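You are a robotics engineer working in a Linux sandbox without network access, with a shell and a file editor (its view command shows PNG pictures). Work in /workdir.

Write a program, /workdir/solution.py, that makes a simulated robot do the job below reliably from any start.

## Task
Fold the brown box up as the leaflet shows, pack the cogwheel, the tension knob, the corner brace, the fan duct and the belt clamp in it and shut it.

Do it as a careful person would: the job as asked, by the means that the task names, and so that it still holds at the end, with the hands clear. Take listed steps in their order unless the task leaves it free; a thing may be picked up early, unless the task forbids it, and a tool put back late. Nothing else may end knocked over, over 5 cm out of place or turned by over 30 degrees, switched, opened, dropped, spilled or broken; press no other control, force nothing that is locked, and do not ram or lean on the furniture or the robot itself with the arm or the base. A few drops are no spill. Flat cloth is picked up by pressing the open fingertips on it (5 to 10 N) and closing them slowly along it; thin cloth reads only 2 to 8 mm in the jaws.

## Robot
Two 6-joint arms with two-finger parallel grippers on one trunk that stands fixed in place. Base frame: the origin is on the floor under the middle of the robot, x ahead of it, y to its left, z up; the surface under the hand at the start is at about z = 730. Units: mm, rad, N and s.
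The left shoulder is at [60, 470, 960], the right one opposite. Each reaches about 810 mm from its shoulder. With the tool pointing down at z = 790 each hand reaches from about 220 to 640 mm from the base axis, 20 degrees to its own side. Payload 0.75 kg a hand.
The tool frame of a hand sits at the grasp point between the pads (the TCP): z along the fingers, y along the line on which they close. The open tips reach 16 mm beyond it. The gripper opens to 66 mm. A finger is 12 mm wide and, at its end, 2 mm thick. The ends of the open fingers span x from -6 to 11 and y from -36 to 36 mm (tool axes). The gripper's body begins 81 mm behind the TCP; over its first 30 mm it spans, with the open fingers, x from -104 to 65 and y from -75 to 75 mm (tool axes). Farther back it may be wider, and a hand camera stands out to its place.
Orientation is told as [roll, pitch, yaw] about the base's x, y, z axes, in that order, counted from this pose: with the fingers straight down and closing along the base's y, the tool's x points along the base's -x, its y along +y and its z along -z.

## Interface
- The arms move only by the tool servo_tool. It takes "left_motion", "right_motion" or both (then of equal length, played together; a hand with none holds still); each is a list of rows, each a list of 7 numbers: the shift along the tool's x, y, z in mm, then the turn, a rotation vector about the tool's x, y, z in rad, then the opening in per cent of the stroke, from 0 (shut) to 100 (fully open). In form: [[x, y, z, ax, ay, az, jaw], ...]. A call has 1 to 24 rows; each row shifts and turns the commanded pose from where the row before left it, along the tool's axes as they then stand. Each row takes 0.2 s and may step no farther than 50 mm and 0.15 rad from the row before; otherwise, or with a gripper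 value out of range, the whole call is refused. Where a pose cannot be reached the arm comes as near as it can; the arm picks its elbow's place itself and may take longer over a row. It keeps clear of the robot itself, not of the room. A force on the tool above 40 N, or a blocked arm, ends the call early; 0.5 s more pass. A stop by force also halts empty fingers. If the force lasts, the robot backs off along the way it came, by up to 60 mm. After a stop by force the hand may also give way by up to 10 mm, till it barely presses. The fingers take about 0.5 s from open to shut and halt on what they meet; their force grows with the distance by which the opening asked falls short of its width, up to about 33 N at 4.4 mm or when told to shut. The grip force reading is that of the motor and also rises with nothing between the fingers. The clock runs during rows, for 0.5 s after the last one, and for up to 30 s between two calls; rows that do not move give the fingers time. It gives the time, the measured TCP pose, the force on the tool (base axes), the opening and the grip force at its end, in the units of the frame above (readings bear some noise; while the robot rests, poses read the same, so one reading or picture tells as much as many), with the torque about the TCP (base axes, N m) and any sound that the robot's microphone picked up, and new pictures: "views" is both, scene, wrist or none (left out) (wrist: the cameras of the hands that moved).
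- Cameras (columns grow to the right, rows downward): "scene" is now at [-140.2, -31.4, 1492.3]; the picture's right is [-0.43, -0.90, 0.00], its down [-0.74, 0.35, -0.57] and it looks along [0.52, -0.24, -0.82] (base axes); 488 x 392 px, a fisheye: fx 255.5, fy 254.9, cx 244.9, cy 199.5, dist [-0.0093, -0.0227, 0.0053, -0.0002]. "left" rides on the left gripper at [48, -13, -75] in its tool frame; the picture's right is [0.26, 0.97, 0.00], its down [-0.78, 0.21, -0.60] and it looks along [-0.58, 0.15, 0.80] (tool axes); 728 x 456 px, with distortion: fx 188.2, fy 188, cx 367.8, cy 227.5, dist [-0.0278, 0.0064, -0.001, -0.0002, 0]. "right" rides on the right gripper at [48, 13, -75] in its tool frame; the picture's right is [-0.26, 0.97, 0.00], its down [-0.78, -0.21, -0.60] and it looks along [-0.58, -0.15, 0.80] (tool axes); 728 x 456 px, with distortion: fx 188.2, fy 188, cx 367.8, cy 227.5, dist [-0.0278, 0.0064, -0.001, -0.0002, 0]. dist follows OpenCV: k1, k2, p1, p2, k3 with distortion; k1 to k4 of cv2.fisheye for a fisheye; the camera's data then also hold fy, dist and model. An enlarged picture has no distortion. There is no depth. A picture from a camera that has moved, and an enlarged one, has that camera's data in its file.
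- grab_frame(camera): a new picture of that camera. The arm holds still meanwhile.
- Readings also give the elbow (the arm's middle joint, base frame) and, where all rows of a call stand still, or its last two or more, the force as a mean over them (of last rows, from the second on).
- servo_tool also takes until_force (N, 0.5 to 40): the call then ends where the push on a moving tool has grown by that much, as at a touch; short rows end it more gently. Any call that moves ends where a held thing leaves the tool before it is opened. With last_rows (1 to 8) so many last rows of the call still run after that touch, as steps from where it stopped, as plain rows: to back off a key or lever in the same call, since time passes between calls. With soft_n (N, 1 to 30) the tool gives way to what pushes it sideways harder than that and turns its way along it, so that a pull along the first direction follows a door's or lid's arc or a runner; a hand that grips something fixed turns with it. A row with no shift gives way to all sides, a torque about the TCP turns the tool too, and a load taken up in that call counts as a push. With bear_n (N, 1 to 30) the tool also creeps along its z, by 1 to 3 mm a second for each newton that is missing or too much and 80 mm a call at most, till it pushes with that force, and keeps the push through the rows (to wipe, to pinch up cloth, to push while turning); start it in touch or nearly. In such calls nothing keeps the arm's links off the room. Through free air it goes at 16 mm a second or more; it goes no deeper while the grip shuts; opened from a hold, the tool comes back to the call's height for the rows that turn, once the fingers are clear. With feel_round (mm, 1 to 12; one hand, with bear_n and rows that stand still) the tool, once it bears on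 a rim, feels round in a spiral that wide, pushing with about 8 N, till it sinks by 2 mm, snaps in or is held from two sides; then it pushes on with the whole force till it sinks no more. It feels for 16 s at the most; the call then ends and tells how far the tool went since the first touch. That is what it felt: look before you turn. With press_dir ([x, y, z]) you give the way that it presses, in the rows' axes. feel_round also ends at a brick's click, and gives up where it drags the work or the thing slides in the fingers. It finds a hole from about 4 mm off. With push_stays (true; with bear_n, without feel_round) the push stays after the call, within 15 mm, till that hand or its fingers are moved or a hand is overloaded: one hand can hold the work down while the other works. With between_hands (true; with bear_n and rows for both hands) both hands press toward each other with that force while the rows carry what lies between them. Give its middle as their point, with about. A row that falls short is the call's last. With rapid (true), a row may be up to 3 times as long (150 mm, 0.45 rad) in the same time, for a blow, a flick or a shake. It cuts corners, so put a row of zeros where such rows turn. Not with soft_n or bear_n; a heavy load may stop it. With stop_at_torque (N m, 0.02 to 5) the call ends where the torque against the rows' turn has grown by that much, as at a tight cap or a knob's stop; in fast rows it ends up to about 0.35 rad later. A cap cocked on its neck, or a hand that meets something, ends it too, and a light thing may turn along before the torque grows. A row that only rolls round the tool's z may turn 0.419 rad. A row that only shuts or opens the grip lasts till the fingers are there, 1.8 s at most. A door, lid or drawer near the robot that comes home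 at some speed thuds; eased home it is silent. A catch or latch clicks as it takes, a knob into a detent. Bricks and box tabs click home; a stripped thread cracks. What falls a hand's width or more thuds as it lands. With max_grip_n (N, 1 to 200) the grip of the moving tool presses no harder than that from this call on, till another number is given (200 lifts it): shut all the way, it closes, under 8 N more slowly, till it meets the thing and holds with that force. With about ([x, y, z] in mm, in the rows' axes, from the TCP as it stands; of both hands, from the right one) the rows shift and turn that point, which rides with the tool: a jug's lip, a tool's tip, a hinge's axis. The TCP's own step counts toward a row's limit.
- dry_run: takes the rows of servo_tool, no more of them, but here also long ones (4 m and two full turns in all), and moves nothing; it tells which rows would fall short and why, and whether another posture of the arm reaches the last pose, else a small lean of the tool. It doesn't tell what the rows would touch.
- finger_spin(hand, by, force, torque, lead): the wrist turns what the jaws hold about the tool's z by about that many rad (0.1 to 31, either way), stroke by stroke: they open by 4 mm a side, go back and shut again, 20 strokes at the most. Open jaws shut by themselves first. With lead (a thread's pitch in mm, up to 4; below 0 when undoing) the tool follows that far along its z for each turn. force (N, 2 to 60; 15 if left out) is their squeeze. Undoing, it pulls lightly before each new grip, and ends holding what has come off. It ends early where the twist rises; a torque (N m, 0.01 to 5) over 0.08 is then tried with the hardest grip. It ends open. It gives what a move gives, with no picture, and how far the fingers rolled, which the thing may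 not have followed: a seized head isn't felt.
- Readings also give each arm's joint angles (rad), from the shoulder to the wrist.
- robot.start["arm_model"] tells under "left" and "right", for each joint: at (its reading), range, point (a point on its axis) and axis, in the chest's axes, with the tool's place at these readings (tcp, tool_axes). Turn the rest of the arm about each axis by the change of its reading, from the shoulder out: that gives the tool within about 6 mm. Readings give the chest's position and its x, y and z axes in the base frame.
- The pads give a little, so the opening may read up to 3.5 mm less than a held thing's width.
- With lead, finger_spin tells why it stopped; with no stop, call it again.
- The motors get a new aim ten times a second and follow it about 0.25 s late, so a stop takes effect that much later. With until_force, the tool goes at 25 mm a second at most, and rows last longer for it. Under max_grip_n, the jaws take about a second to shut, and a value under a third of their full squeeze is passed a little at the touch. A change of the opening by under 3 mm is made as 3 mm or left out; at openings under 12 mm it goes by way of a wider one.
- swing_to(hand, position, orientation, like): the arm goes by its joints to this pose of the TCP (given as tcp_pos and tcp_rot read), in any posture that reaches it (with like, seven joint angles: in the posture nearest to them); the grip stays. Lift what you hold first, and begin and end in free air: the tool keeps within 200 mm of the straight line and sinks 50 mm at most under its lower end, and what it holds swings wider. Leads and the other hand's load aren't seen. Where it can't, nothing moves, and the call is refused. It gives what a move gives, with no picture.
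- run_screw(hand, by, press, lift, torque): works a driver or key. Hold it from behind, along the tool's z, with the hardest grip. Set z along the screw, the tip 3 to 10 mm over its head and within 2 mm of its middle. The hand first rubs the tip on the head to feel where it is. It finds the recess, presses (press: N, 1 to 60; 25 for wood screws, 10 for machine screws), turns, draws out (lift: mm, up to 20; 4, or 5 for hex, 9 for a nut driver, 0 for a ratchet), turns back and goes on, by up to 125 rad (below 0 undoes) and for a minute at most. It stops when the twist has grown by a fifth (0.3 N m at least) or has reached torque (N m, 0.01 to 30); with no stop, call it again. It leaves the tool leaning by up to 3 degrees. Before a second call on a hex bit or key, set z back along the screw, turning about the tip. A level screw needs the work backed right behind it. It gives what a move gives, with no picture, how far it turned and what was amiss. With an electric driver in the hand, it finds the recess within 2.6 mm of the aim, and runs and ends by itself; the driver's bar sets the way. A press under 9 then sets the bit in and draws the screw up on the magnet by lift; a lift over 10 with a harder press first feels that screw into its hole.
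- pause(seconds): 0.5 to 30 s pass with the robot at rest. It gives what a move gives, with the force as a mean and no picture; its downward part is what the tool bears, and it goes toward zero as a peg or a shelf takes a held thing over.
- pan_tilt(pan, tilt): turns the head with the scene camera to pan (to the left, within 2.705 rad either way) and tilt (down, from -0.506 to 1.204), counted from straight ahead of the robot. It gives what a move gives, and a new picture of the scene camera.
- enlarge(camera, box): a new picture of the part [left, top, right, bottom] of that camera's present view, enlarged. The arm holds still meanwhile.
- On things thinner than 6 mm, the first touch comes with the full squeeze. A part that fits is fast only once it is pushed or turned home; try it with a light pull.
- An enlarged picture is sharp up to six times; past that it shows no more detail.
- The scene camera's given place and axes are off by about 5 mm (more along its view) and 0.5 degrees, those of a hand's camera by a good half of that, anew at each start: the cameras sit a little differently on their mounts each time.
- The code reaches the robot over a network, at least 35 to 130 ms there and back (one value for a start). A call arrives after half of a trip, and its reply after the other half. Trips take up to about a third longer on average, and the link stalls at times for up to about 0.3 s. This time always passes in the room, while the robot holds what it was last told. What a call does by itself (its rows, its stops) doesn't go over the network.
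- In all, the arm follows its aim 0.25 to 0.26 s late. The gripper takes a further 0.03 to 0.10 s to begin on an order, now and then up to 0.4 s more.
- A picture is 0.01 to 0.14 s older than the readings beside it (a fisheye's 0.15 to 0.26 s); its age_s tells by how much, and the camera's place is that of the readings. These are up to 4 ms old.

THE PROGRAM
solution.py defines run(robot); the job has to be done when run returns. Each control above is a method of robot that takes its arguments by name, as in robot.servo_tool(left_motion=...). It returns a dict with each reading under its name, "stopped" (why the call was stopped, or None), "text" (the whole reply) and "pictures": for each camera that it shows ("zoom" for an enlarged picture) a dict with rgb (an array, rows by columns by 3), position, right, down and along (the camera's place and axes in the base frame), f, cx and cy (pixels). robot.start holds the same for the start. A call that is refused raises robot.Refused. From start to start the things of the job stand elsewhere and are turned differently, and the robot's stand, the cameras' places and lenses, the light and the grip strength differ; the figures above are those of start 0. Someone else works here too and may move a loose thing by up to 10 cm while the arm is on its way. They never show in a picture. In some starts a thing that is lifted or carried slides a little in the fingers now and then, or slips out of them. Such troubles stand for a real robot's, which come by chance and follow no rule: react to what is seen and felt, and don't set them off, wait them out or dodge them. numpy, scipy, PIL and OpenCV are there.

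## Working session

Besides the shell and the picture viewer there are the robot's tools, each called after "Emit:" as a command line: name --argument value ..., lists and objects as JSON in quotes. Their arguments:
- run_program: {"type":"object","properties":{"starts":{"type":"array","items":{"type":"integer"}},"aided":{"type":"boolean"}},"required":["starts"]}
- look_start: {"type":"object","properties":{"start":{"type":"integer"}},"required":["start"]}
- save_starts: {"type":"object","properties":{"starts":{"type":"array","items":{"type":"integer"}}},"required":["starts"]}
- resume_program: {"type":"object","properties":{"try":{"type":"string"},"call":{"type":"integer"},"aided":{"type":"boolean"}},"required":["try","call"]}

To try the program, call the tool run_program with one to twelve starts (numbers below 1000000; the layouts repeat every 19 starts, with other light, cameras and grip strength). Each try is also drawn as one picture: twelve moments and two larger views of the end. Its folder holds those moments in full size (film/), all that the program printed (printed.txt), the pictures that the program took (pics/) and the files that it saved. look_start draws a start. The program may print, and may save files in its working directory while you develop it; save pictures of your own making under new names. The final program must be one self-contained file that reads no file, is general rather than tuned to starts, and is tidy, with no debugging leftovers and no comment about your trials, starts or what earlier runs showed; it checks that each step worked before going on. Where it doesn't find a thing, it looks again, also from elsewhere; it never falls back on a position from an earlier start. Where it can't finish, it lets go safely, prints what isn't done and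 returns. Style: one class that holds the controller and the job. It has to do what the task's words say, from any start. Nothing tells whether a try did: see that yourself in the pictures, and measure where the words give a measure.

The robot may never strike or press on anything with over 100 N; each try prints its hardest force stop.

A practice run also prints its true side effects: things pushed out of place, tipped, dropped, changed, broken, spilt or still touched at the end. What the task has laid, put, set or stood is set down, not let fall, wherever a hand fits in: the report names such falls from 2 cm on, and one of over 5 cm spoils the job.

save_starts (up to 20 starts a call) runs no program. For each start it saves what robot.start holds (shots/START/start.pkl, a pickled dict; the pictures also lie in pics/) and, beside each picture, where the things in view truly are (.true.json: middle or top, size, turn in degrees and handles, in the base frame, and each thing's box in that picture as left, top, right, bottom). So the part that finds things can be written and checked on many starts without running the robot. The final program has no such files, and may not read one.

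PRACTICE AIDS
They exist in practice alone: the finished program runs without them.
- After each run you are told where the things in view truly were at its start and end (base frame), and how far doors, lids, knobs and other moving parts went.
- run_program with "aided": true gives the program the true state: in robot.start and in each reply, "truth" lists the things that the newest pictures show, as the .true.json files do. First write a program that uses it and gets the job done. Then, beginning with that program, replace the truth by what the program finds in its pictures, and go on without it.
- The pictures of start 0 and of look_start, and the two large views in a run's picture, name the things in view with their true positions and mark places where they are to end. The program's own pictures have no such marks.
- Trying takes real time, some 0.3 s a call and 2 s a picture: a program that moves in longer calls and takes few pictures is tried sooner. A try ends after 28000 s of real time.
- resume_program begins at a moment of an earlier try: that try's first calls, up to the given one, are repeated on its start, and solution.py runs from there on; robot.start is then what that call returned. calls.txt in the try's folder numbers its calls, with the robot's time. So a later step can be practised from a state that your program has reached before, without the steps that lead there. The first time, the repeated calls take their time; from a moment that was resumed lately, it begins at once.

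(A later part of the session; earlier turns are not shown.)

```bash
cd /workdir; cat src/head.py; cat src/job.py
```

```text
"""Folds the flat brown box as its leaflet shows, packs five parts in it and shuts it."""
from contextlib import suppress
from itertools import product

import cv2
import numpy as np
from scipy.ndimage import gaussian_filter1d
from scipy.spatial import cKDTree
from scipy.spatial.transform import Rotation

cv2.setNumThreads(1)

# ---- the robot (mm, rad; joints: waist, shoulder, elbow, forearm roll, wrist pitch, wrist roll)
HANDS = ("right", "left")
SIDE = {"right": 1, "left": -1}
UPPER_ARM, ELBOW_KINK, FOREARM, HAND_LENGTH = 305.85, 0.196, 300.0, 200.0
JOINT_LOW = np.array([-3.05, -1.81, 0.3, -3.05, -1.83, -3.05])
JOINT_HIGH = np.array([3.05, 1.22, 3.1, 3.05, 2.19, 3.05])
JOINT_STIFFNESS = np.array([120.0, 200, 230, 50, 50, 20])     # N m / rad
DOWN = np.diag([-1.0, 1.0, -1.0])
STROKE, TIP = 66.0, 16.0
TABLE = 730.0
PLATE_EDGE, PLATE_TOP = 190.0, 840.0                          # the robot's own mounting plate, with a margin
LEAFLET_FOOT = 535.0                                          # a leaning leaflet may stand from here on
HAND_HULL = np.array([(x, y, z) for x in (-35, 27) for y in (-78, 78) for z in (-72, -105)]
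                     + [(58, 0, -70), (-107, 20, -88), (-107, -20, -88), (-107, 0, -130)], float)
OPEN_FINGER = np.array([(x, y, 18) for x in (-8, 14) for y in (31, 39)] + [(x, y, -40) for x in (-30, 27) for y in (31, 80)], float)
X, Y, Z = np.eye(3)
DEG = np.pi / 180

# ---- the blank, lying flat: x across it, y toward the front wall, z up from the table
CARD = 3.0


def both_sides(name, parent, hinge, axis, outline):
    """The far (+x) panel and its mirror image, the near (-x) one."""
    return {name + s: (parent + s if parent == "side" else parent, (k * hinge[0], hinge[1]),
                       (axis[0], k * axis[1]), [(k * x, y) for x, y in outline])
            for s, k in (("+", 1), ("-", -1))}


def across(*half):
    return list(half) + [(-x, y) for x, y in reversed(half)]


# name: (parent, point on the crease, axis of the fold, outline)
PANELS = {
    "base": (None, (0, 0), (1, 0), across((86.5, -81.5), (86.5, 81.5))),
    **both_sides("side", "base", (86.5, 0), (0, -1), [(86.5, -78), (131.5, -78), (131.5, 78.3), (86.5, 78.3)]),
    **both_sides("front ear", "side", (0, 78.3), (1, 0),
                 [(89.5, 78.3), (129.5, 78.3), (129.5, 118), (120, 137), (89.5, 137)]),
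    **both_sides("back ear", "side", (0, -78), (-1, 0),
                 [(89.5, -78), (129.5, -78), (129.5, -109.5), (120, -130), (89.5, -130)]),
    "front": ("base", (0, 81.5), (1, 0), across((87, 81.5), (87, 126.6))),
    "top": ("front", (0, 126.6), (1, 0), across((84, 126.6), (84, 133.4))),
    "inner": ("top", (0, 133.4), (1, 0),
              across((83.5, 133.4), (80.5, 176), (64, 176), (62, 179.5), (32, 179.5), (30, 176))),
    "back": ("base", (0, -81.5), (-1, 0), across((87, -81.5), (87, -127))),
    "lid": ("back", (0, -127), (-1, 0), across((82, -127), (82, -279))),
    **both_sides("wing", "lid", (82, 0), (0, -1),
                 [(82, -132), (95, -140), (107, -153), (118.5, -172), (118.5, -257), (82, -270)]),
    "flap": ("lid", (0, -279), (-1, 0), across((77, -279), (66, -315))),
}
# the panels that are lifted from the table: the middle of the crease and the length to the free edge
FLAPS = {"side+": ((86.5, 0), 45), "side-": ((-86.5, 0), 45), "wing+": ((82, -215), 36.5),
         "wing-": ((-82, -215), 36.5), "flap": ((0, -279), 36), "inner": ((0, 130), 46)}
# the dark creases, slits and slots of the flat blank: (from, to, width)
DARK_LINES = [((-25, 81.5), (25, 81.5), 5), ((-84, -81.5), (84, -81.5), 5), ((-80, 130), (80, 130), 11),
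              ((-80, -126.3), (80, -126.3), 6), ((-76, -278), (76, -278), 5)] + [
    ((k * a[0], a[1]), (k * b[0], b[1]), w) for k in (1, -1) for a, b, w in (
        ((86.5, -76), (86.5, 76), 5), ((90, 78.4), (129, 78.4), 5), ((90, -78), (129, -78), 5),
        ((81.6, -134), (81.6, -268), 5), ((88.3, 80), (88.3, 126), 2.5), ((88.3, -80), (88.3, -126), 2.5),
        ((31, 75.2), (64, 75.2), 3.5))]

# for each panel the points to look at, and from which side
LOOKOUTS = {"side": [((128, 0), (1, 0))], "wing": [((115, -215), (1, 0))], "flap": [((0, -312), (0, -1))],
            "front ear": [((0, 120), (0, 1))], "back ear": [((0, -120), (0, -1))],
            "inner": [((0, 165), (0, 1)), ((0, 40), (0, -1))], "base": [], "back": [((0, -40), (0, 1))], "lid": [((0, 85), (0, 1))]}
# where the box is slid to, so that the arms reach what they work on: (x, y) of its middle
NEAR_EDGE_SPOT, EAR_SPOT, INNER_SPOT, FRONT_SPOT = (390, -162), (365, -185), (335, -130), (374, -44)
WING_SPOT, BACK_SPOT, PACKING_SPOT = (335, -100), (325, -108), (335, -10)
PLACES_IN_BOX = [(48, -32), (-48, -32), (48, 26), (-48, 26), (0, -3)]


# ---- the parts
def prism(outline, height):
    return [(x, y, z) for x, y in outline for z in (0, height)]


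def disc(radius, height):
    return prism([(radius * np.cos(a), radius * np.sin(a)) for a in np.arange(24) * 15 * DEG], height)


# name: (colour as shares of red, green and blue, with the wood's as white; corners;
#        grips as (x, y, heading of the closing line, width))
PARTS = {
    "cogwheel": ((0.10, 0.27, 0.63), disc(20.5, 11) + disc(8, 17), [(0, 0, a, 40) for a in range(0, 180, 15)]),
    "tension knob": ((0.64, 0.16, 0.21), disc(17, 17), [(0, 0, a, 33) for a in range(0, 180, 15)]),
    "corner brace": ((0.19, 0.47, 0.34), prism([(-20, -20), (20, -20), (20, -12), (-12, 20), (-20, 20)], 18),
                     [(0, -15, 0, 40), (-15, 0, 90, 40)]),
    "fan duct": ((0.57, 0.34, 0.09), prism([(-19, -20), (19, -20), (19, 1), (11, 20), (-11, 20), (-19, 1)], 17),
                 [(0, -8, 0, 38), (0, 0, 90, 40)]),
    "belt clamp": ((0.42, 0.44, 0.14), prism(across((21, -12), (21, 12)), 17), [(0, 0, 90, 24), (0, 0, 0, 42)]),
}
WOOD, GREY = (0.333, 0.333, 0.333), (0.24, 0.31, 0.45)
PART_GRIP = 20


class Unfinished(Exception):
    """A step could not be done."""


class Stopped(Exception):
    """A motion was cut short, or can't be made."""


def vec(*v):
    return np.array(v, float)


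def unit(v):
    return v / np.linalg.norm(v, axis=-1, keepdims=True)


def turn(v):
    """The rotation matrix of a rotation vector."""
    return cv2.Rodrigues(np.asarray(v, float))[0]


def rotvec(R):
    return Rotation.from_matrix(R).as_rotvec()


def frame(R=None, p=(0, 0, 0)):
    T = np.eye(4)
    T[:3, 3] = p
    if R is not None:
        T[:3, :3] = R
    return T


def apply(T, points):
    return np.asarray(points, float) @ T[:3, :3].T + T[:3, 3]


def about(point, v):
    """The motion that turns by the rotation vector v about a point."""
    R = turn(v)
    return frame(R, point - R @ point)


def blend(A, B, s):
    return frame(A[:3, :3] @ turn(s * rotvec(A[:3, :3].T @ B[:3, :3])), A[:3, 3] + s * (B[:3, 3] - A[:3, 3]))


def on_table(x, y, yaw=0.0):
    return frame(turn(Z * yaw), (x, y, TABLE))


def raised(T, height):
    return frame(p=Z * height) @ T


def shoulder(hand):
    return vec(60, -470 * SIDE[hand], 960)


def chain(hand, q):
    """The tool's pose, and each joint's axis and a point on it."""
    s, root = SIDE[hand], shoulder(hand)
    waist = turn(Z * s * q[0])
    elbow = root + waist @ vec(np.sin(q[1] + ELBOW_KINK), 0, np.cos(q[1] + ELBOW_KINK)) * UPPER_ARM
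    fore = waist @ turn(Y * (q[1] + q[2]))
    wrist = elbow + fore[:, 2] * FOREARM
    rolled = fore @ turn(Z * s * q[3])
    R = rolled @ turn(Y * q[4]) @ turn(Z * s * q[5])
    axes = np.array([s * Z, waist[:, 1], waist[:, 1], s * fore[:, 2], rolled[:, 1], s * R[:, 2]])
    return frame(R, wrist + R[:, 2] * HAND_LENGTH), axes, np.array([root, root, elbow, wrist, wrist, wrist])


def solve_joints(hand, T, like):
    """The joint angles for a tool pose that lie nearest to `like`, or None beyond reach."""
    s = SIDE[hand]
    w = T[:3, 3] - T[:3, 2] * HAND_LENGTH - shoulder(hand)
    c = (w @ w - UPPER_ARM ** 2 - FOREARM ** 2) / (2 * UPPER_ARM * FOREARM)
    if abs(c) > 1:
        return None
    waist, bend = np.arctan2(w[1], w[0]), np.arccos(c)
    lift = np.arctan2(np.hypot(w[0], w[1]), w[2]) - np.arctan2(FOREARM * np.sin(bend), UPPER_ARM + FOREARM * c)
    M = (turn(Z * waist) @ turn(Y * (lift + bend))).T @ T[:3, :3]
    options = []
    for k in (1, -1):
        q = vec(s * waist, lift - ELBOW_KINK, bend + ELBOW_KINK, s * np.arctan2(k * M[1, 2], k * M[0, 2]),
                k * np.arccos(np.clip(M[2, 2], -1, 1)), s * np.arctan2(k * M[2, 1], -k * M[2, 0]))
        options.append(q)
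    return min(options, key=lambda q: abs(q[3] - like[3]) + abs(q[4] - like[4]))


def gravity(hand, q):
    """The torque (N m) that the arm's weight puts on each joint."""
    T, axes, at = chain(hand, q)
    load = np.zeros(6)
    for mass, centre, last in ((0.8, (at[0] + at[2]) / 2, 2), (0.7, (at[2] + at[3]) / 2, 3),
                               (0.9, at[3] + T[:3, 2] * 80, 5)):
        arm = centre - at[:last]
        load[:last] += mass * 9.81e-3 * (arm[:, 0] * axes[:last, 1] - arm[:, 1] * axes[:last, 0])
    return load


def tool_pose(tip, along, closing, style=(1, 0)):
    """The pose with the point between the fingertips at `tip`, the fingers `along` and closing as told.

    A style rolls the hand half round (-1) and tilts it about the closing line."""
    flip, tilt = style
    z = unit(np.asarray(along, float))
    y = unit(closing - z * (closing @ z))
    R = turn(y * tilt) @ np.array([np.cross(flip * y, z), flip * y, z]).T
    return frame(R, tip - z * 6 * abs(np.sin(tilt)) - R[:, 2] * TIP)


def panel_frames(angles):
    """Each panel's motion from the flat blank, for the given crease angles."""
    frames = {"base": np.eye(4)}
    for name, (parent, point, axis, _) in PANELS.items():
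        if parent:
            frames[name] = frames[parent] @ about(vec(*point, CARD / 2), vec(*axis, 0) * angles.get(name, 0))
    return frames


def front_angles(front, fold, top=None):
    """The three creases of the front; unless told, the first crease takes the most of a fold over the wall's top."""
    top = np.interp(fold / DEG, (0, 40, 125), (0, 12, 90)) * DEG if top is None else top
    return {"front": front, "top": top, "inner": fold - top}


def on_lid(back, lid, y, clear=0.0):
    """(y, z) in the box of a point of the lid, or that far outside it."""
    return apply(panel_frames({"back": back, "lid": lid})["lid"], (0, y, -clear))[1:]


def underside(radius, angle):
    """The point (x, z) on the outer face of a flap, this far from its crease."""
    return vec(radius * np.cos(angle) + CARD / 2 * np.sin(angle), CARD / 2 * (1 - np.cos(angle)) + radius * np.sin(angle))


def camera_pose(picture):
    u, _, vt = np.linalg.svd(np.array([picture["right"], picture["down"], picture["along"]], float).T)
    return frame(u @ vt, picture["position"])


def project(picture, pose, points):
    """The pixels of points for a camera at `pose`; points out of its field land far outside."""
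    c = (np.asarray(points, float) - pose[:3, 3]) @ pose[:3, :3]
    depth = np.maximum(c[..., 2], 1e-3)
    x, y = c[..., 0] / depth, c[..., 1] / depth
    r2 = np.clip(x * x + y * y, 1e-12, 9)
    k = picture.get("dist")
    if picture.get("model") == "radial":
        g = 1 + r2 * (k[0] + r2 * (k[1] + r2 * k[4]))
        x, y = x * g + 2 * k[2] * x * y + k[3] * (r2 + 2 * x * x), y * g + k[2] * (r2 + 2 * y * y) + 2 * k[3] * x * y
    elif picture.get("model") == "fisheye":
        t = np.arctan(np.sqrt(r2))
        g = t * (1 + k[0] * t ** 2 + k[1] * t ** 4 + k[2] * t ** 6 + k[3] * t ** 8) / np.sqrt(r2)
        x, y = x * g, y * g
    pixels = np.stack([x * picture["f"] + picture["cx"], y * picture.get("fy", picture["f"]) + picture["cy"]], -1)
    return np.where((r2 < 9)[..., None], pixels, -1e4)


def sample(image, pixels):
    flat = pixels.reshape(len(pixels), -1, 2).astype(np.float32)
    return cv2.remap(image, flat, None, cv2.INTER_LINEAR).reshape(pixels.shape[:-1] + image.shape[2:])


def brown_shades(picture):
    """The log brightness of a picture, and where it shows card or wood."""
    rgb = picture["rgb"].astype(np.float32)
    r, g, b = rgb.transpose(2, 0, 1)
    grey = rgb.mean(2)
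    brown = ((r > b * 1.15) & (r < g * 1.55) & (r > g) & (grey > 45)).astype(np.uint8)
    brown = cv2.erode(cv2.morphologyEx(brown, cv2.MORPH_CLOSE, np.ones((7, 7))), np.ones((5, 5)))
    return np.log(grey + 5), brown.astype(np.float32)


def table_grid(low, high, step, height):
    x, y = np.meshgrid(*(np.arange(a, b, step) for a, b in zip(low, high)), indexing="ij")
    return np.stack([x, y, np.full_like(x, TABLE + height, float)], -1)


def colour_map(view, grid, dimmest=0.55, sheen=0.0):
    """What each point of a grid looks like: a part (by its number), wood (5) or anything else (6).

    Bright points may be paler than a part's colour by the share `sheen`."""
    picture = view[0]
    wood = np.median(picture["rgb"][brown_shades(picture)[1] > 0], axis=0)
    rgb = sample(np.float32(picture["rgb"] / wood), project(*view, grid))
    shares, light = rgb / (rgb.sum(2, keepdims=True) + 1e-6), rgb.mean(2)

    def distance(colour, paler=0.0):
        return ((shares - np.float32(vec(*colour) * (1 - paler) + vec(*GREY) * paler)) ** 2).sum(2)

    distances = [np.minimum(distance(c), distance(c, sheen) + (light < 0.6)) if sheen else distance(c) for c, _, _ in PARTS.values()]
    nearest = np.argmin(distances + [distance(WOOD), distance(GREY)], axis=0)
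    return np.where(light > np.where(nearest == 5, dimmest, 0.17), nearest, 6)


def blobs(mask, grid, least):
    """The outlines, on the grid's plane, of the patches of a mask that cover at least so many square mm."""
    mask = cv2.morphologyEx(np.uint8(mask), cv2.MORPH_OPEN, np.ones((3, 3)))
    mask = cv2.morphologyEx(mask, cv2.MORPH_CLOSE, np.ones((5, 5)))
    cell = (grid[1, 0, 0] - grid[0, 0, 0]) ** 2
    return [grid[c[:, 0, 1], c[:, 0, 0], :2] for c in cv2.findContours(mask, cv2.RETR_EXTERNAL, cv2.CHAIN_APPROX_SIMPLE)[0]
            if cv2.contourArea(c) * cell > least]


def fit_part(corners, outline, view):
    """The misfit (mm) and the pose of a part whose silhouette on the table has that outline."""
    eye = view[1][:3, 3]
    blur = 1.3 * np.linalg.norm(eye - (*outline[0], TABLE)) / view[0]["f"]
    ways = np.array([turn(Z * a)[:2, 0] for a in np.arange(36) * 10 * DEG])
    yaws = np.arange(0, 360, 2) * DEG
    turned = np.array([corners @ turn(Z * a).T for a in yaws])
    scale = ((eye[2] - TABLE) / (eye[2] - TABLE - turned[..., 2]))[..., None]
    seen, at = (outline @ ways.T).max(0) + blur, np.tile(outline.mean(0), (len(yaws), 1))
    for _ in range(4):
        misfit = seen - ((eye[:2] + (turned[..., :2] + at[:, None] - eye[:2]) * scale) @ ways.T).max(1)
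        at += misfit @ ways * 2 / len(ways) / scale.mean()
    misfit = np.sqrt((misfit ** 2).mean(1))
    best = misfit.argmin()
    return misfit[best], on_table(*at[best], yaws[best])


def depth_in(polygon, point):
    """How far a point lies inside a polygon; below zero outside."""
    return cv2.pointPolygonTest(polygon, (float(point[0]), float(point[1])), True)

    # ---- the job

    def away_from(self, pose):
        """How far the ends of the box are from where they would be at that pose."""
        return np.linalg.norm(apply(self.box - pose, [(0, 130, 0), (0, -215, 0)]), axis=1).max()

    def bring_to(self, spot, name):
        """Slides the box to the spot unless it stands there, and looks at the named panel."""
        goal = on_table(*spot)
        for _ in range(10):
            view = self.glance(name)
            if self.away_from(goal) < 22:
                if self.examine(view, name):
                    return
            elif not self.clear_way(goal):
                self.attempt(self.shift, goal)
        raise Unfinished("the box could not be slid to where the arms reach it")

    def raise_flap(self, name, spot, peak, enough):
        """Folds a flap upright: levers it till the fingers can take it, then bends it over so that it stays."""
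        bends = 0
        for _ in range(12):
            if spot:
                self.bring_to(spot, name)
            else:
                self.look(name)
            if self.angle(name) > (enough - 4 * max(bends - 1, 0)) * DEG:
                return
            if not spot and 11 * DEG < self.angle(name) < 60 * DEG and apply(self.box, (0, -55, 0))[0] < 280:
                self.attempt(self.draw, name)                        # levering shoves the blank toward the table's edge
            elif self.angle(name) < 27 * DEG:
                self.attempt(self.lever, name, 75 * DEG)
            else:
                self.attempt(self.stand_up, name, min(peak + 5 * bends, 145 if "side" in name else 160) * DEG)
                bends += 1
        raise Unfinished(f"the {name} panel is not folded")

    def fold_ear(self, name):
        for turns in range(6):
            self.bring_to(EAR_SPOT, name)
            if self.angle(name) > (80 - 3 * max(turns - 1, 0)) * DEG:
                return
            self.attempt(self.turn_ear, name, min(154 + 3 * turns, 160) * DEG)
        raise Unfinished(f"the {name} panel is not folded")

    def fold_front(self):
        """Raises the front wall, rolls the inner wall over the ears and presses its tabs home."""
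        presses = 0
        for _ in range(16):
            spot = FRONT_SPOT if self.angle("front") > 33 * DEG else INNER_SPOT
            self.bring_to(spot, "inner")
            front, fold = self.angle("front") / DEG, self.angle("inner") / DEG
            if front > 78 and fold > 140:
                if self.clicks >= 2 and presses or presses >= 3:
                    return
                self.attempt(self.press, 77, 49, 28)
                presses += 1
            elif front > 33 and spot == INNER_SPOT:
                continue
            elif front > 33:
                self.clicks = presses = 0
                self.attempt(self.roll_front)
            elif self.on_inner(front * DEG, fold * DEG, 176)[1] > 4.5:
                self.attempt(self.lift_front)
                self.angles["front"] = 50 * DEG
            else:
                self.attempt(self.lever, "inner", 44 * DEG)
        raise Unfinished("the front wall is not folded")

    def fold_back(self):
        for _ in range(5):
            self.bring_to(BACK_SPOT, "back")
            if self.angle("back") > 26 * DEG:
                return
            self.attempt(self.raise_back)
        raise Unfinished("the back wall is not raised")

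    def shut(self):
        for _ in range(8):
            self.look("lid")
            if self.angle("back") + self.angle("lid") < 120 * DEG and self.away_from(on_table(*PACKING_SPOT)) > 22:
                self.bring_to(PACKING_SPOT, "lid")
            fold = (self.angle("back") + self.angle("lid")) / DEG
            if fold > 175:
                return
            if fold > 168:
                self.attempt(self.press, 50, 49, 8)
            elif fold > 25:
                self.attempt(self.close_lid)
        raise Unfinished("the lid is not shut")

    def steps(self):
        return [("finding the box", self.prepare),
                ("clearing the box's way", lambda: self.clear_way(on_table(*NEAR_EDGE_SPOT))),
                ("the far side", lambda: self.raise_flap("side+", None, 145, 78)),
                ("the near side", lambda: self.raise_flap("side-", NEAR_EDGE_SPOT, 145, 78)),
                ("the front ears", lambda: [self.fold_ear("front ear" + s) for s in "+-"]),
                ("the back ears", lambda: [self.fold_ear("back ear" + s) for s in "+-"]),
                ("the front wall", self.fold_front),
                ("the far wing", lambda: self.raise_flap("wing+", WING_SPOT, 152, 87)),
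                ("the near wing", lambda: self.raise_flap("wing-", NEAR_EDGE_SPOT, 155, 87)),
                ("the tuck flap", lambda: self.raise_flap("flap", NEAR_EDGE_SPOT, 124, 62)),
                ("the back wall", self.fold_back),
                ("packing", self.pack),
                ("shutting the lid", self.shut),
                ("taking the hands away", self.park)]

    def run(self):
        """Takes the steps in their order; one that is cut short begins again with a look."""
        steps = self.steps()
        for k, (_, step) in enumerate(steps):
            try:
                if not any(self.attempt(step) for _ in range(3)):
                    raise Unfinished("the arms were stopped again and again")
            except Unfinished as reason:
                print(f"Not done, as {reason}: {', '.join(name for name, _ in steps[k:])}.")
                self.attempt(self.park)
                return
        print("The box is folded, packed and shut.")
```

```bash
cd /workdir; cat src/fold.py; cat src/look.py; cat src/dev2.py; cat src/x30.py src/x31.py; cat m3.py; cat mk2.sh lg
```

```text
    # ---- folding

    def angle(self, name):
        """How far a crease is folded; for the inner wall, its double crease."""
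        return self.angles[name] + (self.angles["top"] if name == "inner" else 0)

    def panel(self, name, **angles):
        """Where a panel of the flat blank now is."""
        return self.box @ panel_frames({**self.angles, **angles})[name]

    def crease(self, name):
        """A frame at the middle of a flap's crease: x toward its free edge when flat, z up."""
        out = np.cross(Z, vec(*PANELS[name][2], 0))
        return self.box @ frame(np.array([out, np.cross(Z, out), Z]).T, (*FLAPS[name][0], 0))

    @staticmethod
    def astride(crease, outer, lean, gap, style):
        """The pose with the fingers across a crease, the outer fingertip at (x, z), leaning inward."""
        closing = vec(np.cos(lean), 0, np.sin(lean))
        return crease @ tool_pose(vec(outer[0], 0, outer[1]) - closing * gap / 2, np.cross(Y, closing), closing, style)

    def lever(self, name, most):
        """Raises a low flap: one fingertip holds the blank down while the other lifts the flap by its edge."""
        hand, length, start = "right", FLAPS[name][1], self.angle(name)
        crease = self.crease(name) @ frame(p=(-3, 0, 0))
        inner = vec(-min(60 - length, 20), CARD)
        reach = underside(length, start) - inner
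        overlap = reach[1] + reach[0] * CARD / np.hypot(*reach)

        def lean(angle):
            reach = underside(length, angle) - inner
            return np.arctan2(reach[1], reach[0]) - np.arcsin(overlap / np.hypot(*reach))

        def at(angle, style):
            gap = np.sqrt(((underside(length, angle) - inner) ** 2).sum() - overlap ** 2)
            return self.astride(crease, inner + gap * vec(np.cos(lean(angle)), np.sin(lean(angle))), lean(angle), gap, style), gap

        end = max(a for a in np.linspace(start, most, 60) if lean(a) < 32 * DEG)
        style = self.easiest(hand, lambda style: [frame(p=12 * crease[:3, 0]) @ at(start, style)[0]]
                             + [at(a, style)[0] for a in np.linspace(start, end, 3)], wrist=0.2)
        gap = at(start, style)[1]

        def outside(x, z):
            return self.astride(crease, (inner[0] + gap + x, z), -0.1, gap, style), gap

        self.travel(hand, *outside(9, 60))
        self.move(hand, [outside(9, 6)], rest=1)
        self.move(hand, [outside(9, -0.5)], 20, rest=1)
        crease = raised(crease, np.clip(self.pose(hand)[2, 3] - outside(9, 0)[0][2, 3], -1, 3))
        self.move(hand, [outside(9, 0.6), outside(0, 0.3)], 25, rest=1)
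        T = raised(at(start, style)[0], -0.5)
        self.move(hand, [(T, gap), (T, gap), (T, gap, -5 * Z), (T, gap, -17 * Z)], 25, rest=2)
        press = -(17 + np.clip(22 - self.now[hand + "_wrist_force"][2], 0, 10)) * Z - 2 * crease[:3, 0]
        self.move(hand, [at(start, style) + (press,)])
        self.play({hand: [(self.aim[hand], max(gap - 12, 0), press)] * 3}, grip=13)
        # the jaws need time to take up the slack as the outer fingertip leaves the table
        way = [at(start + (end - start) * s ** 3, style) for s in np.linspace(0.15, 1, 44)]
        self.move(hand, [(T, max(gap - 12, 0), press) for T, gap in way], 40, grip=13)
        self.now = self.robot.pause(seconds=5)
        self.move(hand, [(at(end, style)[0], self.now[hand + "_width"], press / 4)], rest=1, grip=3)
        self.back_off(hand)

    def draw(self, name):
        """Draws the blank outward with a fingertip against the slope of a raised flap."""
        crease = self.crease(name)
        style = self.easiest("right", lambda style: [self.astride(crease, (x, 5), 0, 0, style) for x in (0, 50)])
        low, far = (self.astride(crease, (x, CARD + 1), 0, 0, style) for x in (0, 50))
        self.travel("right", raised(low, 60), 0)
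        self.move("right", [(raised(low, 8), 0)], 100)
        self.move("right", [(low, 0), (low, 0, -2 * Z), (far, 0, -2 * Z), (raised(far, 50), 0)], 40)

    def scoop(self, name, style):
        """Closes the fingers on a raised flap and so sets it upright; tells how far from the crease the tips are."""
        hand, length, start, crease = "right", FLAPS[name][1], self.angle(name), self.crease(name)
        bite = min(underside(length, start)[1] - 4.5, 16)

        def at(angle, before=0, beyond=0):
            edge = underside(length, angle)
            height = edge[1] - bite
            inner = (height - CARD / 2) / np.tan(angle) - CARD / 2 / np.sin(angle)
            gap = max(edge[0] - inner, CARD) + before + beyond
            return self.astride(crease, (max(edge[0], inner + CARD) + beyond, height), 0, gap, style), gap

        T, gap = at(start, 9, 7)
        self.travel(hand, raised(T, 55), gap)
        self.move(hand, [(T, gap)], 80, rest=1)
        self.move(hand, [(at(a)[0], (at(a)[1] - 6) * (at(a)[1] > 19), -np.interp(a / DEG, (40, 60), (0, 4)) * Z)
                         for a in np.linspace(start, np.pi / 2, 8)], 25, rest=2)
        return length - bite

    def tip_over(self, name, style, radius, peak):
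        """Bends a pinched flap over to `peak`, holds it till it has set, and lets go of it upright."""
        hand, crease, steep = "right", self.crease(name), 133 * DEG

        def at(angle, push=5):
            lean = min(angle, steep) - np.pi / 2
            gap = CARD + 10 * np.tan(angle - np.pi / 2 - lean)
            return self.astride(crease, underside(radius, angle), lean, gap, style), 0, -push * Z

        def reached():
            x, _, z = apply(np.linalg.inv(crease) @ self.pose(hand), (0, style[0] * self.now[hand + "_width"] / 2, TIP))
            return np.arctan2(z - CARD / 2, x) + np.arcsin(CARD / 2 / radius)

        self.move(hand, [at(a) for a in np.linspace(np.pi / 2, min(peak, steep), 5)[1:]], 50, rest=1)
        if peak > steep:
            self.move(hand, [at(steep, 10)])
            push = 14
            for _ in range(4):
                self.move(hand, [at(peak, push)], 20, rest=2, grip=8)
                missing = (peak - reached()) / DEG
                if missing < 1.5 or push >= 28:
                    break
                push = min(push + 2 + 0.8 * missing, 28)
        self.now = self.robot.pause(seconds=14)
        self.move(hand, [at(a) for a in np.linspace(min(peak, steep), 95 * DEG, 4)], 50)
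        T = at(95 * DEG)[0]
        self.move(hand, [(T, 18), (T, 18), (T @ frame(p=(0, 0, -40)), 18)], 80)

    def stand_up(self, name, peak):
        crease, length = self.crease(name), FLAPS[name][1]
        style = self.easiest("right", lambda style: [self.astride(crease, tip, lean * DEG, gap, style) for tip, lean, gap in (
            ((length + 3, 5), 0, 50), ((2, 22), 0, 3), ((-10, 20), 22, 3), ((-18, 15), 43, 5))])
        self.tip_over(name, style, self.scoop(name, style), peak)

    def turn_ear(self, name, peak):
        """Pinches an ear from above, turns it in to `peak`, holds it till it has set and lets go."""
        hand, start, push = "right", self.angle(name), -6 * Z
        _, (_, y), axis, _ = PANELS[name]
        k = 1 if name[-1] == "+" else -1

        def at(angle, style, bearing=0):
            T = self.panel(name, **{name: angle}) @ tool_pose(vec(k * 116, y + axis[0] * 30, CARD / 2), -k * X, Z, style)
            return about(apply(T, Z * 8), self.box[:3, 0] * axis[0] * bearing * DEG) @ T

        def path(style):
            above = [at(a, style) @ frame(p=(0, 0, -45)) for a in (start, np.pi / 2)]
            return [above[0], *(at(a, style) for a in np.linspace(start, peak, 6)), above[1]]

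        if min(self.strain_of(hand, path((flip, 0))) for flip in (1, -1)) > 2.5:
            peak = min(peak, start + 125 * DEG)                      # the wrist can't roll all the way at once
        style = self.easiest(hand, path)
        T = at(start, style)
        self.travel(hand, T @ frame(p=(0, 0, -45)), 26)
        self.move(hand, [(T, 26)], 80, rest=1)
        self.move(hand, [(T, 0), (T, 0), (T, 0), (T, 0, push)], 40)
        # a slight twist presses the box's other end on the table, so that it doesn't turn along
        self.move(hand, [(at(a, style, 5), 0, push) for a in np.linspace(start, peak, 9)], 50, rest=1)
        self.now = self.robot.pause(seconds=14)
        self.move(hand, [(at(a, style), 0, push) for a in np.linspace(peak, 92 * DEG, 4)[1:]], 60)
        T = at(92 * DEG, style)
        self.move(hand, [(T, 0), (T, 18), (T, 18), (T @ frame(p=(0, 0, -40)), 18)], 80)

    def overlook(self, target, outward, slants, height):
        """Takes a hand's camera over a point, to look at it from outside at one of the slants; tells which hand."""
        options = []
        for hand, slant, roll in product(HANDS, slants, (0, 25, -25, 50, -50)):
            R = turn(np.cross(Z, outward) * (slant + 5) * DEG) @ turn(Z * roll * DEG) @ np.array([outward, np.cross(-Z, outward), -Z]).T
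            T = frame(R, target + (outward * np.tan(slant * DEG) + Z) * height - R @ self.in_tool[hand][:3, 3])
            options.append((self.strain_of(hand, [T], wrist=0.2) - 0.03 * slant + 0.01 * abs(roll) + (hand == "left"), hand, T))
        cost, hand, T = min(options, key=lambda option: option[0])
        if cost == np.inf:
            raise Stopped("no camera can be taken there")
        self.park([other for other in HANDS if other != hand])
        self.travel(hand, T, STROKE)
        return hand

    def views_of(self, points):
        """Views of the points: from the head and, for as long as more are asked for, from a hand at several places."""
        self.park()
        yield self.view("scene", points)
        for x in (260, 420):
            yield self.view(self.overlook(vec(x, np.mean(points, axis=0)[1], TABLE), -X, (0, 10, -10), 330), points)

    def glance(self, name):
        """Finds the box, wherever it has been pushed; gives the view that showed it."""
        for margin in (15, 115):
            for view in self.views_of(self.extent(name, margin)):
                fit = self.locate(view, name, 50, 7.5)
                if fit[0] < 0.75:
                    fit = max(fit, self.locate(view, name, 130, 50), key=lambda fit: fit[0])
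                if fit[0] > 0.55:
                    _, self.box, self.angles = fit
                    return view
        raise Unfinished("the box is not to be seen")

    def examine(self, view, name):
        """Looks at the named panel from near by, and works out from all views how far it is folded."""
        views, mirror = [view], (-1 if name[-1] == "-" else 1, 1, 1)
        for point, outward in LOOKOUTS[name.rstrip("+-")]:
            point, outward = vec(*point, 0) * mirror, vec(*outward, 0) * mirror
            hand = self.overlook(apply(self.box, point), self.box[:3, :3] @ outward, (20, 15, 10, 5, 0, -5), 220)
            corners = [point + outward * a + np.cross(Z, outward) * b + Z * c for a, b, c in product((-150, 35), (-150, 150), (0, 45))]
            views.append(self.view(hand, apply(self.box, corners)))
        self.park(["left"])
        return self.refine(views, name)

    def look(self, name):
        """Finds where the box is and how far the named panel is folded."""
        for _ in range(3):
            if self.examine(self.glance(name), name):
                return
        raise Unfinished("the views of the box do not agree")

import pickle, os, time, sys, traceback
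np.set_printoptions(precision=1, suppress=True, linewidth=220)
TN={'left side':'side+','right side':'side-','left front ear':'front ear+','right front ear':'front ear-','left back ear':'back ear+','right back ear':'back ear-','front wall':'front','wall top':'top','inner wall':'inner','back wall':'back','lid':'lid','left lid wing':'wing+','right lid wing':'wing-','lid flap':'flap'}
TRUST=False; TRACE=False; CHUNK=6; ZMAX=300; FULL=0; OFF=np.zeros(2)
sys.stdout=open('log.txt','w',buffering=1)
class Spy:
    def __init__(s,robot,n0=0): s.r=robot; s.start=robot.start; s.Refused=robot.Refused; s.n=n0; s.truth={}; s.note(robot.start)
    def note(s,r):
        s.fresh={t['name']:t for t in (r.get('truth') or [])}; s.truth.update(s.fresh)
    def __getattr__(s,name):
        def f(**k):
            try: r=getattr(s.r,name)(**k)
            except s.Refused as e: s.n+=1; print('   !! refused',s.n,name,e); raise
            s.n+=1; s.note(r)
            if r.get('stopped'): print('   !!',s.n,name,r['stopped'][:110])
            elif name=='servo_tool':
                extra=[l[:150] for l in r['text'].split('\n') if not l.startswith(('stops so far','clock','left_','right_','chest','head','left joints','right joints'))]
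                if extra: print('   ::',s.n,extra)
            return r
        return f
def tbox(tr):
    b=tr['brown box']; return on_table(*(b['centre'][:2]+OFF),np.radians((b['yaw']+360)%360-180))
def tangles(tr):
    A={TN[k[10:]]:v['now']*DEG for k,v in tr.items() if k[10:] in TN}
    if 'lid' in A and 'brown box' in tr and tr['brown box lid']['centre'][2]>740:
        c=apply(np.linalg.inv(tbox(tr)),np.array(tr['brown box lid']['centre'])+(*OFF,0)); l=A['lid']
        A['back']=np.arctan2(c[2]-1.5,-c[1]-81.5)-np.arctan2(76*np.sin(l),45.5+76*np.cos(l))
    return A
def bstr(B): return f"({B[0,3]:.0f},{B[1,3]:.0f},{rotvec(B[:3,:3])[2]/DEG:.1f})"
class Dev(BoxPacker):
    busy=False; QUIET=(); LIMIT=999
    def __init__(s,robot): super().__init__(Spy(robot))
    def save(s,tag):
        d={k:v for k,v in s.__dict__.items() if k not in('robot','LIMIT','QUIET','busy')}; d['_n']=s.robot.n; d['_truth']=s.robot.truth
        d['now']={k:v for k,v in s.now.items() if k!='pictures'}; d['plain']={c:{**p,'rgb':np.zeros(p['rgb'].shape[:2]+(0,))} for c,p in s.plain.items()}
        pickle.dump(d,open(f'st_{tag}.pkl','wb'))
    @classmethod
    def load(c,robot,run,tag):
        d=pickle.load(open(f'/workdir/runs/{run}/st_{tag}.pkl','rb')); s=c.__new__(c); s.robot=Spy(robot,d.pop('_n')); s.robot.truth={**d.pop('_truth'),**s.robot.truth}; s.stowed={}; s.__dict__.update(d)
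        if os.path.exists(f'/workdir/runs/{run}/st_k1.pkl'): d=pickle.load(open(f'/workdir/runs/{run}/st_k1.pkl','rb')); s.off=d['box'][:2,3]-d['_truth']['brown box']['centre'][:2]
        OFF[:]=getattr(s,'off',0); s.unsure=set(HANDS); return s
    def keep(s,tag,v,**more):
        more['off']=OFF.copy()
        pic=dict(v[0]); f=f'p{s.robot.n:04d}_{tag}'; cv2.imwrite(f+'.png',pic.pop('rgb')[:,:,::-1])
        pickle.dump(dict(view=(pic,v[1]),truth=dict(s.robot.truth),fresh=list(s.robot.fresh),box=s.box,angles=dict(s.angles),**more),open(f+'.pkl','wb'))
    def locate(s,v,name,reach,most):
        if reach<100: s.keep('S_'+name,v)
        r=super().locate(v,name,reach,most); d=np.linalg.norm((r[1]-s.box)[:2,3])
        if r[0]<0.8 or d>35: print(f'   ?? locate {s.robot.n} q {r[0]:.2f} moved {d:.0f} {bstr(r[1])}')
        return r
    def view(s,cam,pts):
        v=super().view(cam,pts); s.lastview=None
        if cam!='scene' and sys._getframe(1).f_code.co_name in('examine','look_inside'): s.keep('W_'+sys._getframe(1).f_locals.get('name','inside'),v)
        return v
    def examine(s,v,name):
        ok=super().examine(v,name); tr=s.robot.truth; ks={'inner':('front','top','inner'),'lid':('back','lid'),'back':('back','lid'),'base':()}.get(name,(name,))
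        t=f"{s.robot.n} t{s.now['clock']:.0f} {name} {bstr(s.box)} {[round(s.angles[k]/DEG) for k in ks]}"
        if 'brown box' in tr:
            E=np.linalg.inv(tbox(tr))@s.box; T=[round(tangles(tr).get(k,0)/DEG) for k in ks]
            if any(abs(a-s.angles[k]/DEG)>3.5 for a,k in zip(T,ks)): t+=f'true{T}'
            if np.linalg.norm(E[:2,3])>3 or abs(rotvec(E[:3,:3])[2])>1.2*DEG: t+=f' err{bstr(E)}'
        if min(s.agreements)<0.6: t+=f' q {[round(100*float(a)) for a in s.agreements]}'
        print(t.replace(', ',',')); return ok
    def find_part(s,name,view,grid,colours):
        r=super().find_part(name,view,grid,colours); t=s.robot.truth.get(name)
        if len(grid)<400:
            s.keep('P_'+name,view); print(f"      {name}: ", 'none' if not r else bstr(r[0])+(' block' if r[1] is not PARTS[name][2] else ''), (t['centre'][:2]+OFF,t['yaw'],t['tilt']) if t else '')
        elif name=='cogwheel': s.keep('V',view)
        return r
    def attempt(s,step,*a):
        s.save(str(s.robot.n)); nm=step.__name__+' '+' '.join(x if isinstance(x,str) else x.__name__ for x in a if isinstance(x,str) or callable(x))
        if step.__name__=='carry': nm+=f' tilt {np.arccos(-a[2][2,2])/DEG:.0f} w {a[3]:.0f} from {bstr(s.parts[a[0]][0])} to {a[4][:3,3]}'
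        def told(*a):
            try: step(*a)
            except Stopped as e: f=[f for f in traceback.extract_tb(e.__traceback__) if f.name not in ('told','with_floor_held','with_front_held','<lambda>','stand_up')][0]; print('   STOP',f.name,f.line[:60],'' if 'stopped' in str(e) else e); raise
        s.LIMIT-=1
        if s.LIMIT<0: raise Unfinished('limit')
        print('   >',s.robot.n,nm); s.busy=step.__name__ not in s.QUIET; r=super().attempt(told,*a); s.busy=False; return r
    def play(s,tracks,grip=200,**o):
        if not TRACE or not s.busy: return super().play(tracks,grip,**o)
        n=max(map(len,tracks.values())); low=all(s.pose_at(h,t[-1][0])[2,3]<TABLE+ZMAX for h,t in tracks.items()) and sys._getframe(1).f_code.co_name!='travel' and sys._getframe(2).f_code.co_name not in('pin','back_off','park')
        k=max(1,round(n/CHUNK)) if low else 1
        for i in range(k):
            try: super().play({h:t[i*n//k:(i+1)*n//k] for h,t in tracks.items()},grip,**o,**({'views':'scene'} if low else {}))
            finally:
                for h in tracks if low else ():
                    B=tbox(s.robot.truth); T=np.linalg.inv(B)@s.pose(h); w=s.now[h+'_width']/2; A=tangles(s.robot.truth); r=lambda v:','.join(f'{x:.0f}' for x in v)
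                    a,b=apply(T,[0,w,TIP]),apply(T,[0,-w,TIP]); tips=f'{r(a[1:])}' if abs(a[0]-b[0])>abs(a[1]-b[1]) and not FULL else f'{r(a[1-FULL:])}|{r(b[1-FULL:])}'
                    print(f"     {s.robot.n}{h[0]} {tips} w{2*w:.0f} F{r((B[:3,:3].T@np.array(s.now[h+'_wrist_force']))[1-FULL:])} {bstr(B) if bstr(B)!=getattr(s,'lastB','') else ''}",r(A.get(k,0)/DEG for k in TRACE)); s.lastB=bstr(B)
    def go(s,first=0,last=99):
        try: s.go2(first,last); return True
        except Exception as e: print('FAILED',repr(e),[f'{f.name}:{f.line[:50]}' for f in traceback.extract_tb(e.__traceback__)][-3:])
    def step(s,f):
        def told():
            try: f()
            except (Stopped,s.robot.Refused) as e: print('   STEP STOPPED',repr(e)[:80],[f.name for f in traceback.extract_tb(e.__traceback__)]); raise
        if not any(BoxPacker.attempt(s,told) for _ in range(3)): raise Unfinished('stopped')
    def go2(s,first,last):
        for k,(n,f) in enumerate(s.steps()):
            if first<=k<=last:
                s.save(f'k{k}'); print(f'== {k} {n} (call {s.robot.n})'); s.step(f)
                if k==0 and 'brown box' in s.robot.truth: s.off=OFF[:]=(s.box-tbox(s.robot.truth))[:2,3]; print('off',OFF,bstr(s.box))
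        s.robot.grab_frame(camera='scene'); print('END',f'cpu {time.process_time():.0f}',{k:round(v/DEG) for k,v in tangles(s.robot.truth).items()})
def run(robot):
    global TRACE,CHUNK,ZMAX
    t=robot.start['clock']
    if t<1200:
        d=Dev.load(robot,'063_start24','338'); d.angles['front']=50*DEG
        TRACE=('front','top','inner','side+'); CHUNK=12; ZMAX=100; d.QUIET=('shift','press','carry'); d.LIMIT=7; d.go(6,6)
    else:
        d=Dev.load(robot,'071_start26','773'); TRACE=('back','lid','flap'); CHUNK=6
        d.QUIET=(); d.LIMIT=2; d.go(12,12)
    TRACE=False; d.park(); robot.pause(seconds=20); robot.grab_frame(camera='scene')
import re
def run(robot):
    d=BoxPacker(robot); d.box=on_table(*FRONT_SPOT)
    for h in HANDS: d.swing(h,d.joints_for(h,d.park_pose(h)))
    def scan(tag,R,z,y=76):
        out=''; last=d.sent['right']; rows=[]; xs=list(range(-140,-19,10))
        for x in xs:
            T=d.box@frame(R,vec(x,y,z)-R[:,2]*TIP); S=np.linalg.inv(last)@T; last=T
            rows.append([*S[:3,3].tolist(),*rotvec(S[:3,:3]).tolist(),0.0])
        t=robot.dry_run(right_motion=rows)['text']; 
        if tag.startswith('A30 '): print(t[:900])
        bad=re.findall(r'rows? (\d+)[^;]*?(other arm|body|joint|reach)',t); print(tag,[(xs[int(n)-1],w) for n,w in bad][:14])
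    def ori(along,closing,flip): return tool_pose(vec(0,0,0),along,closing,(flip,0))[:3,:3]
    for ltilt in (0,12):
        L=d.box@tool_pose(vec(57,78,37),vec(-np.sin(ltilt*DEG),0,-np.cos(ltilt*DEG)),Y,(-1,0))
        print('left x',L[:3,0].round(1),'tilt',ltilt); d.swing('left',d.joints_for('left',L))
        for tag,t,lean,cl,flip in (('A30',30,0,Y,1),('A45',45,0,Y,1),('A30b',30,15,Y,1),('B0',0,0,Y,-1),('B15',15,0,Y,-1),('B25',25,0,Y,-1),('B15b',15,20,Y,-1),('C15',15,0,X,-1),('C30',30,0,X,-1),('D',10,30,X,1)):
            R=ori(vec(np.tan(t*DEG),np.tan(lean*DEG),-1),cl,flip); T=d.box@frame(R,vec(-140,20,150)); q=d.joints_for('right',T)
            if q is None: print(tag,'no ik'); continue
            try: d.swing('right',q)
            except robot.Refused as e: print(tag,e); continue
            for z in (74,54): scan(f'{tag} z{z}',R,z)
        d.swing('right',d.joints_for('right',d.park_pose('right')))
import pickle,numpy as np
src=''.join(open('src/'+f).read()+'\n' for f in 'head.py match.py ctl.py see.py look.py find.py parts.py fold.py roll.py lid.py job.py'.split())
exec(src)
np.set_printoptions(precision=1,suppress=True)
class R:
    start=pickle.load(open('shots/0/start.pkl','rb')); Refused=ValueError
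    @staticmethod
    def pause(**k): return M.now
class Mock(BoxPacker):
    def joints(s,h): return s.aim[h] if hasattr(s,'aim') else super().joints(h)
    def swing(s,h,q): s.aim[h]=q; s.unsure.discard(h)
    def play(s,tracks,grip=200,**o):
        for i in range(max(map(len,tracks.values()))):
            for h,t in tracks.items(): s.aim[h],s.gap[h],s.push[h]=t[min(i,len(t)-1)]; s.now[h+'_width']=s.gap[h]
            P={h:chain(h,s.strained(h,s.aim[h],s.push[h]))[0] for h in HANDS}
            H={h:apply(P[h],DENSE[h]) for h in HANDS}
            d=cKDTree(H['left']).query(H['right'])[0].min(); s.near=min(s.near,(d,s.n))
            for h in tracks:
                s.elbow[h]=min(s.elbow[h],s.aim[h][2]); s.plate=min(s.plate,(np.maximum(H[h][:,0]-182,H[h][:,2]-833).min(),s.n)); s.low=min(s.low,(H[h][:len(B0),2].min()-TABLE,s.n))
        s.n+=1
def grid(xs,ys,zs): return np.array(list(product(np.linspace(*xs,5),np.linspace(*ys,9),np.linspace(*zs,4))))
B0=np.r_[grid((-35,27),(-78,78),(-72,-105)),grid((-107,-35),(-22,22),(-88,-130)),grid((-35,35),(-35,35),(-105,-200))]
DENSE={h:np.r_[B0,grid((27,65),(13*SIDE[h]-15,13*SIDE[h]+15),(-70,-105)),grid((-8,12),(-10,10),(16,-10)),grid((-25,25),(-25,25),(-30,-70))] for h in HANDS}
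def test(name,spot,angles,offs=((0,0),(15,15),(-15,-15),(15,-15),(-15,15))):
  global M
  for dx,dy in offs:
    M=b=Mock(R); b.now=dict(R.start); b.near=b.plate=b.low=(999,0); b.n=0; b.elbow=dict.fromkeys(HANDS,9)
    b.box=on_table(spot[0]+dx,spot[1]+dy); b.angles.update({k:v*DEG for k,v in angles.items()}); b.park(); b.near=b.plate=b.low=(999,0); b.n=0
    try: getattr(b,name)(); r='ok'
    except Stopped as e: r=str(e)
    print(name,dx,dy,r,'n',b.n,'near',np.round(b.near),'plate',np.round(b.plate),'low',np.round(b.low),{k:round(float(v),2) for k,v in b.elbow.items()})
if __name__=='__main__':
    test('roll_front',FRONT_SPOT,dict(front=50,top=3,inner=17)); test('raise_back',BACK_SPOT,{}); test('close_lid',PACKING_SPOT,dict(back=35,lid=5))
#!/bin/bash
# usage: mk2.sh SECONDS xN.py
./mk.sh $1 head.py match.py ctl.py see.py look.py find.py parts.py fold.py roll.py lid.py job.py dev2.py $2
#!/usr/bin/env python3
# usage: lg RUN [from_step [to_step]] : compact log
import sys,glob,re,os
for d in sorted(glob.glob(f'/workdir/runs/{sys.argv[1]}*')):
    a=int(sys.argv[2]) if len(sys.argv)>2 else 0; b=int(sys.argv[3]) if len(sys.argv)>3 else 99
    f=d+'/log.txt' if os.path.exists(d+'/log.txt') else d+'/printed.txt'; k=a; out=''
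    for l in open(f):
        l=l.rstrip(); m=re.match(r'== (\d+)',l)
        if m: k=int(m[1])
        if a<=k<=b:
            l=re.sub(r'^\d+ t\d+ [a-z ]+[+-]? ','',l) ; l=re.sub(r'(servo_tool )?stopped in row \d+ | \(the readings.*|the force on the tool passed its limit at| stopped in row.*from','',l)
            out+=('\n' if m or l.startswith('     ') else ' ')+l.strip()
    print('#####',os.path.basename(d),out)
```

```bash
cd /workdir; cut -c1-200 runs/072_start24/log.txt | head -90
```

```text
== 6 the front wall (call 338)
   > 342 shift 
355 t939 inner (372,-47,0.3) [50,4,11]true[47,2,20]
   > 355 roll_front 
     358r -38,25 w40 F-7,5 (372,-47,0.0) 47,2,20,85
     359r -38,25 w2 F3,10  47,2,20,90
     361l 154,41|142,49 w14 F6,4  47,2,20,90
     362l 93,67|79,76 w17 F10,3  87,4,21,90
     363l 86,67|65,78 w24 F12,2  91,8,29,90
     364l 86,67|64,79 w25 F-2,5  91,9,29,90
     365l 88,65|66,77 w25 F-4,5  90,8,29,90
     366l 93,55|64,68 w32 F10,6 (371,-47,0.0) 91,14,39,90
     367l 96,48|60,62 w38 F9,9  91,16,54,90
     368l 95,49|60,62 w38 F10,7  91,16,54,90
     369l 98,38|58,50 w41 F9,7  91,18,84,90
     370l 97,39|58,50 w41 F12,6  91,17,84,90
     371l 95,40|56,51 w41 F14,5  91,16,82,90
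     372l 91,39|51,48 w41 F14,7  91,17,89,90
     373l 91,34|47,42 w44 F14,8  91,16,97,90
     374l 91,31|48,39 w44 F-10,6  91,16,101,90
     375l 93,28|49,36 w44 F-14,4  90,16,106,90
     376l 85,24|47,29 w39 F10,8  90,18,112,90
     377l 88,21|49,26 w39 F-11,5  90,18,115,90
     378l 90,18|51,23 w39 F-14,5  90,20,118,90
   !! 379 servo_tool stopped in row 2 (left hand): the held thing left the tool; the commanded pose is now the measured one
     379l 84,18|55,20 w29 F-8,2 (370,-45,-1.0) 90,25,120,90
   STOP roll_front wall = self.sweep_inner() 
392 t1007 inner (373,-52,-0.6) [50,27,59]true[52,10,70]
   > 392 roll_front 
     395r -37,25 w40 F-6,5 (371,-52,-1.0) 52,10,70,85
     396r -37,25 w2 F5,10  52,10,70,90
     398l 132,45|112,55 w23 F7,3  52,10,70,90
     399l 94,44|55,56 w41 F12,3  84,12,84,90
     400l 99,35|59,45 w42 F13,4  80,15,104,90
     401l 96,35|56,45 w42 F13,3  78,15,103,90
     402l 94,37|53,46 w42 F15,4  78,14,100,90
     403l 92,36|51,45 w42 F15,2  78,14,101,90
     404l 90,34|49,42 w42 F15,4  79,15,104,90
     405l 90,34|49,42 w42 F-10,2  79,15,105,90
     406l 91,31|49,39 w42 F-15,1  80,15,107,90
     407l 91,32|50,39 w42 F14,4  80,15,107,90
     408l 91,31|50,38 w42 F-3,7  80,15,108,90
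     409l 91,28|50,35 w42 F-4,6  81,16,112,90
     410l 92,23|51,29 w42 F13,5  84,16,117,90
     411l 90,21|52,25 w38 F13,5  85,17,120,90
     412l 88,18|54,21 w34 F11,4  88,18,125,90
     413l 87,17|57,19 w31 F13,5  89,18,130,90
     414l 82,15|74,15 w9 F13,9  91,52,125,91
     415l 83,14|75,14 w9 F-13,15  91,59,121,91
   :: 418 ['right hand out of reach, approached as far as the arm can: row 7 (row 7: the arm would meet the other arm; short by 13.0 mm and 0.0 rad)']
     418r 50,97|50,97 w0 F-15,1  90,60,119,91
   STOP roll_front self.move("right", [(raised(top, 35), 0), (raised(top, 10),  out of reach
431 t1080 inner (377,-34,-0.3) [54,72,30]true[52,33,75]
   > 431 roll_front 
     434r -34,29 w40 F-2,4 (377,-35,-1.0) 52,33,75,85
     435r -35,29 w2 F6,11 (378,-34,-1.0) 52,33,75,90
     437l 129,38|99,51 w32 F8,3  52,33,75,91
     438l 90,46|51,56 w40 F14,10  82,34,75,91
     439l 96,45|53,54 w44 F15,17  73,34,75,91
     440l 91,46|49,55 w43 F0,27  79,34,75,91
     441l 92,46|49,55 w43 F-4,21  79,34,75,91
     442l 92,46|50,55 w43 F14,24  77,34,75,91
     443l 97,34|55,42 w43 F-3,10  72,36,88,91
     444l 96,30|53,38 w43 F9,13  76,32,95,91
     445l 93,21|50,28 w44 F10,7  83,33,101,91
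     446l 93,21|50,28 w43 F4,2  82,34,101,91
     447l 94,24|51,31 w43 F11,2  81,35,96,91
     448l 90,26|50,31 w40 F12,6  81,35,97,91
     449l 90,22|50,27 w40 F11,4  83,36,100,91
     450l 90,18|53,22 w37 F12,4 (377,-34,-1.0) 85,38,105,91
     451l 88,17|55,19 w33 F12,4 (377,-33,-2.0) 86,39,107,91
     452l 88,16|58,18 w30 F10,3  87,41,110,91
     453l 83,15|75,15 w8 F9,5 (378,-35,-1.0) 91,58,122,91
     454l 84,14|75,14 w9 F5,14 (377,-35,-1.0) 91,60,120,91
   :: 457 ['right hand out of reach, approached as far as the arm can: row 7 (row 7: the arm would meet the other arm; short by 14.0 mm and 0.0 rad)']
     457r 46,95|46,95 w0 F-16,1 (377,-34,-1.0) 90,60,119,91
   STOP roll_front self.move("right", [(raised(top, 35), 0), (raised(top, 10),  out of reach
   > 466 shift 
478 t1167 inner (370,-42,-0.3) [54,72,30]true[52,33,75]
   > 478 roll_front 
     481r -36,26 w40 F-6,5 (370,-43,-1.0) 52,33,75,85
     482r -36,26 w2 F3,10  52,33,75,90
     484l 132,40|103,53 w32 F7,4  52,33,75,90
     485l 91,46|52,56 w41 F14,9  80,34,75,90
     486l 97,45|54,53 w44 F16,16  71,34,75,90
     487l 93,45|52,53 w42 F7,27  77,34,75,90
     488l 91,46|51,55 w42 F-1,24  80,34,75,90
     489l 92,45|51,54 w42 F14,24  79,34,75,90
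     490l 93,46|52,54 w42 F-3,22  77,34,75,90
     491l 97,44|55,53 w42 F-2,20  72,34,75,90
```

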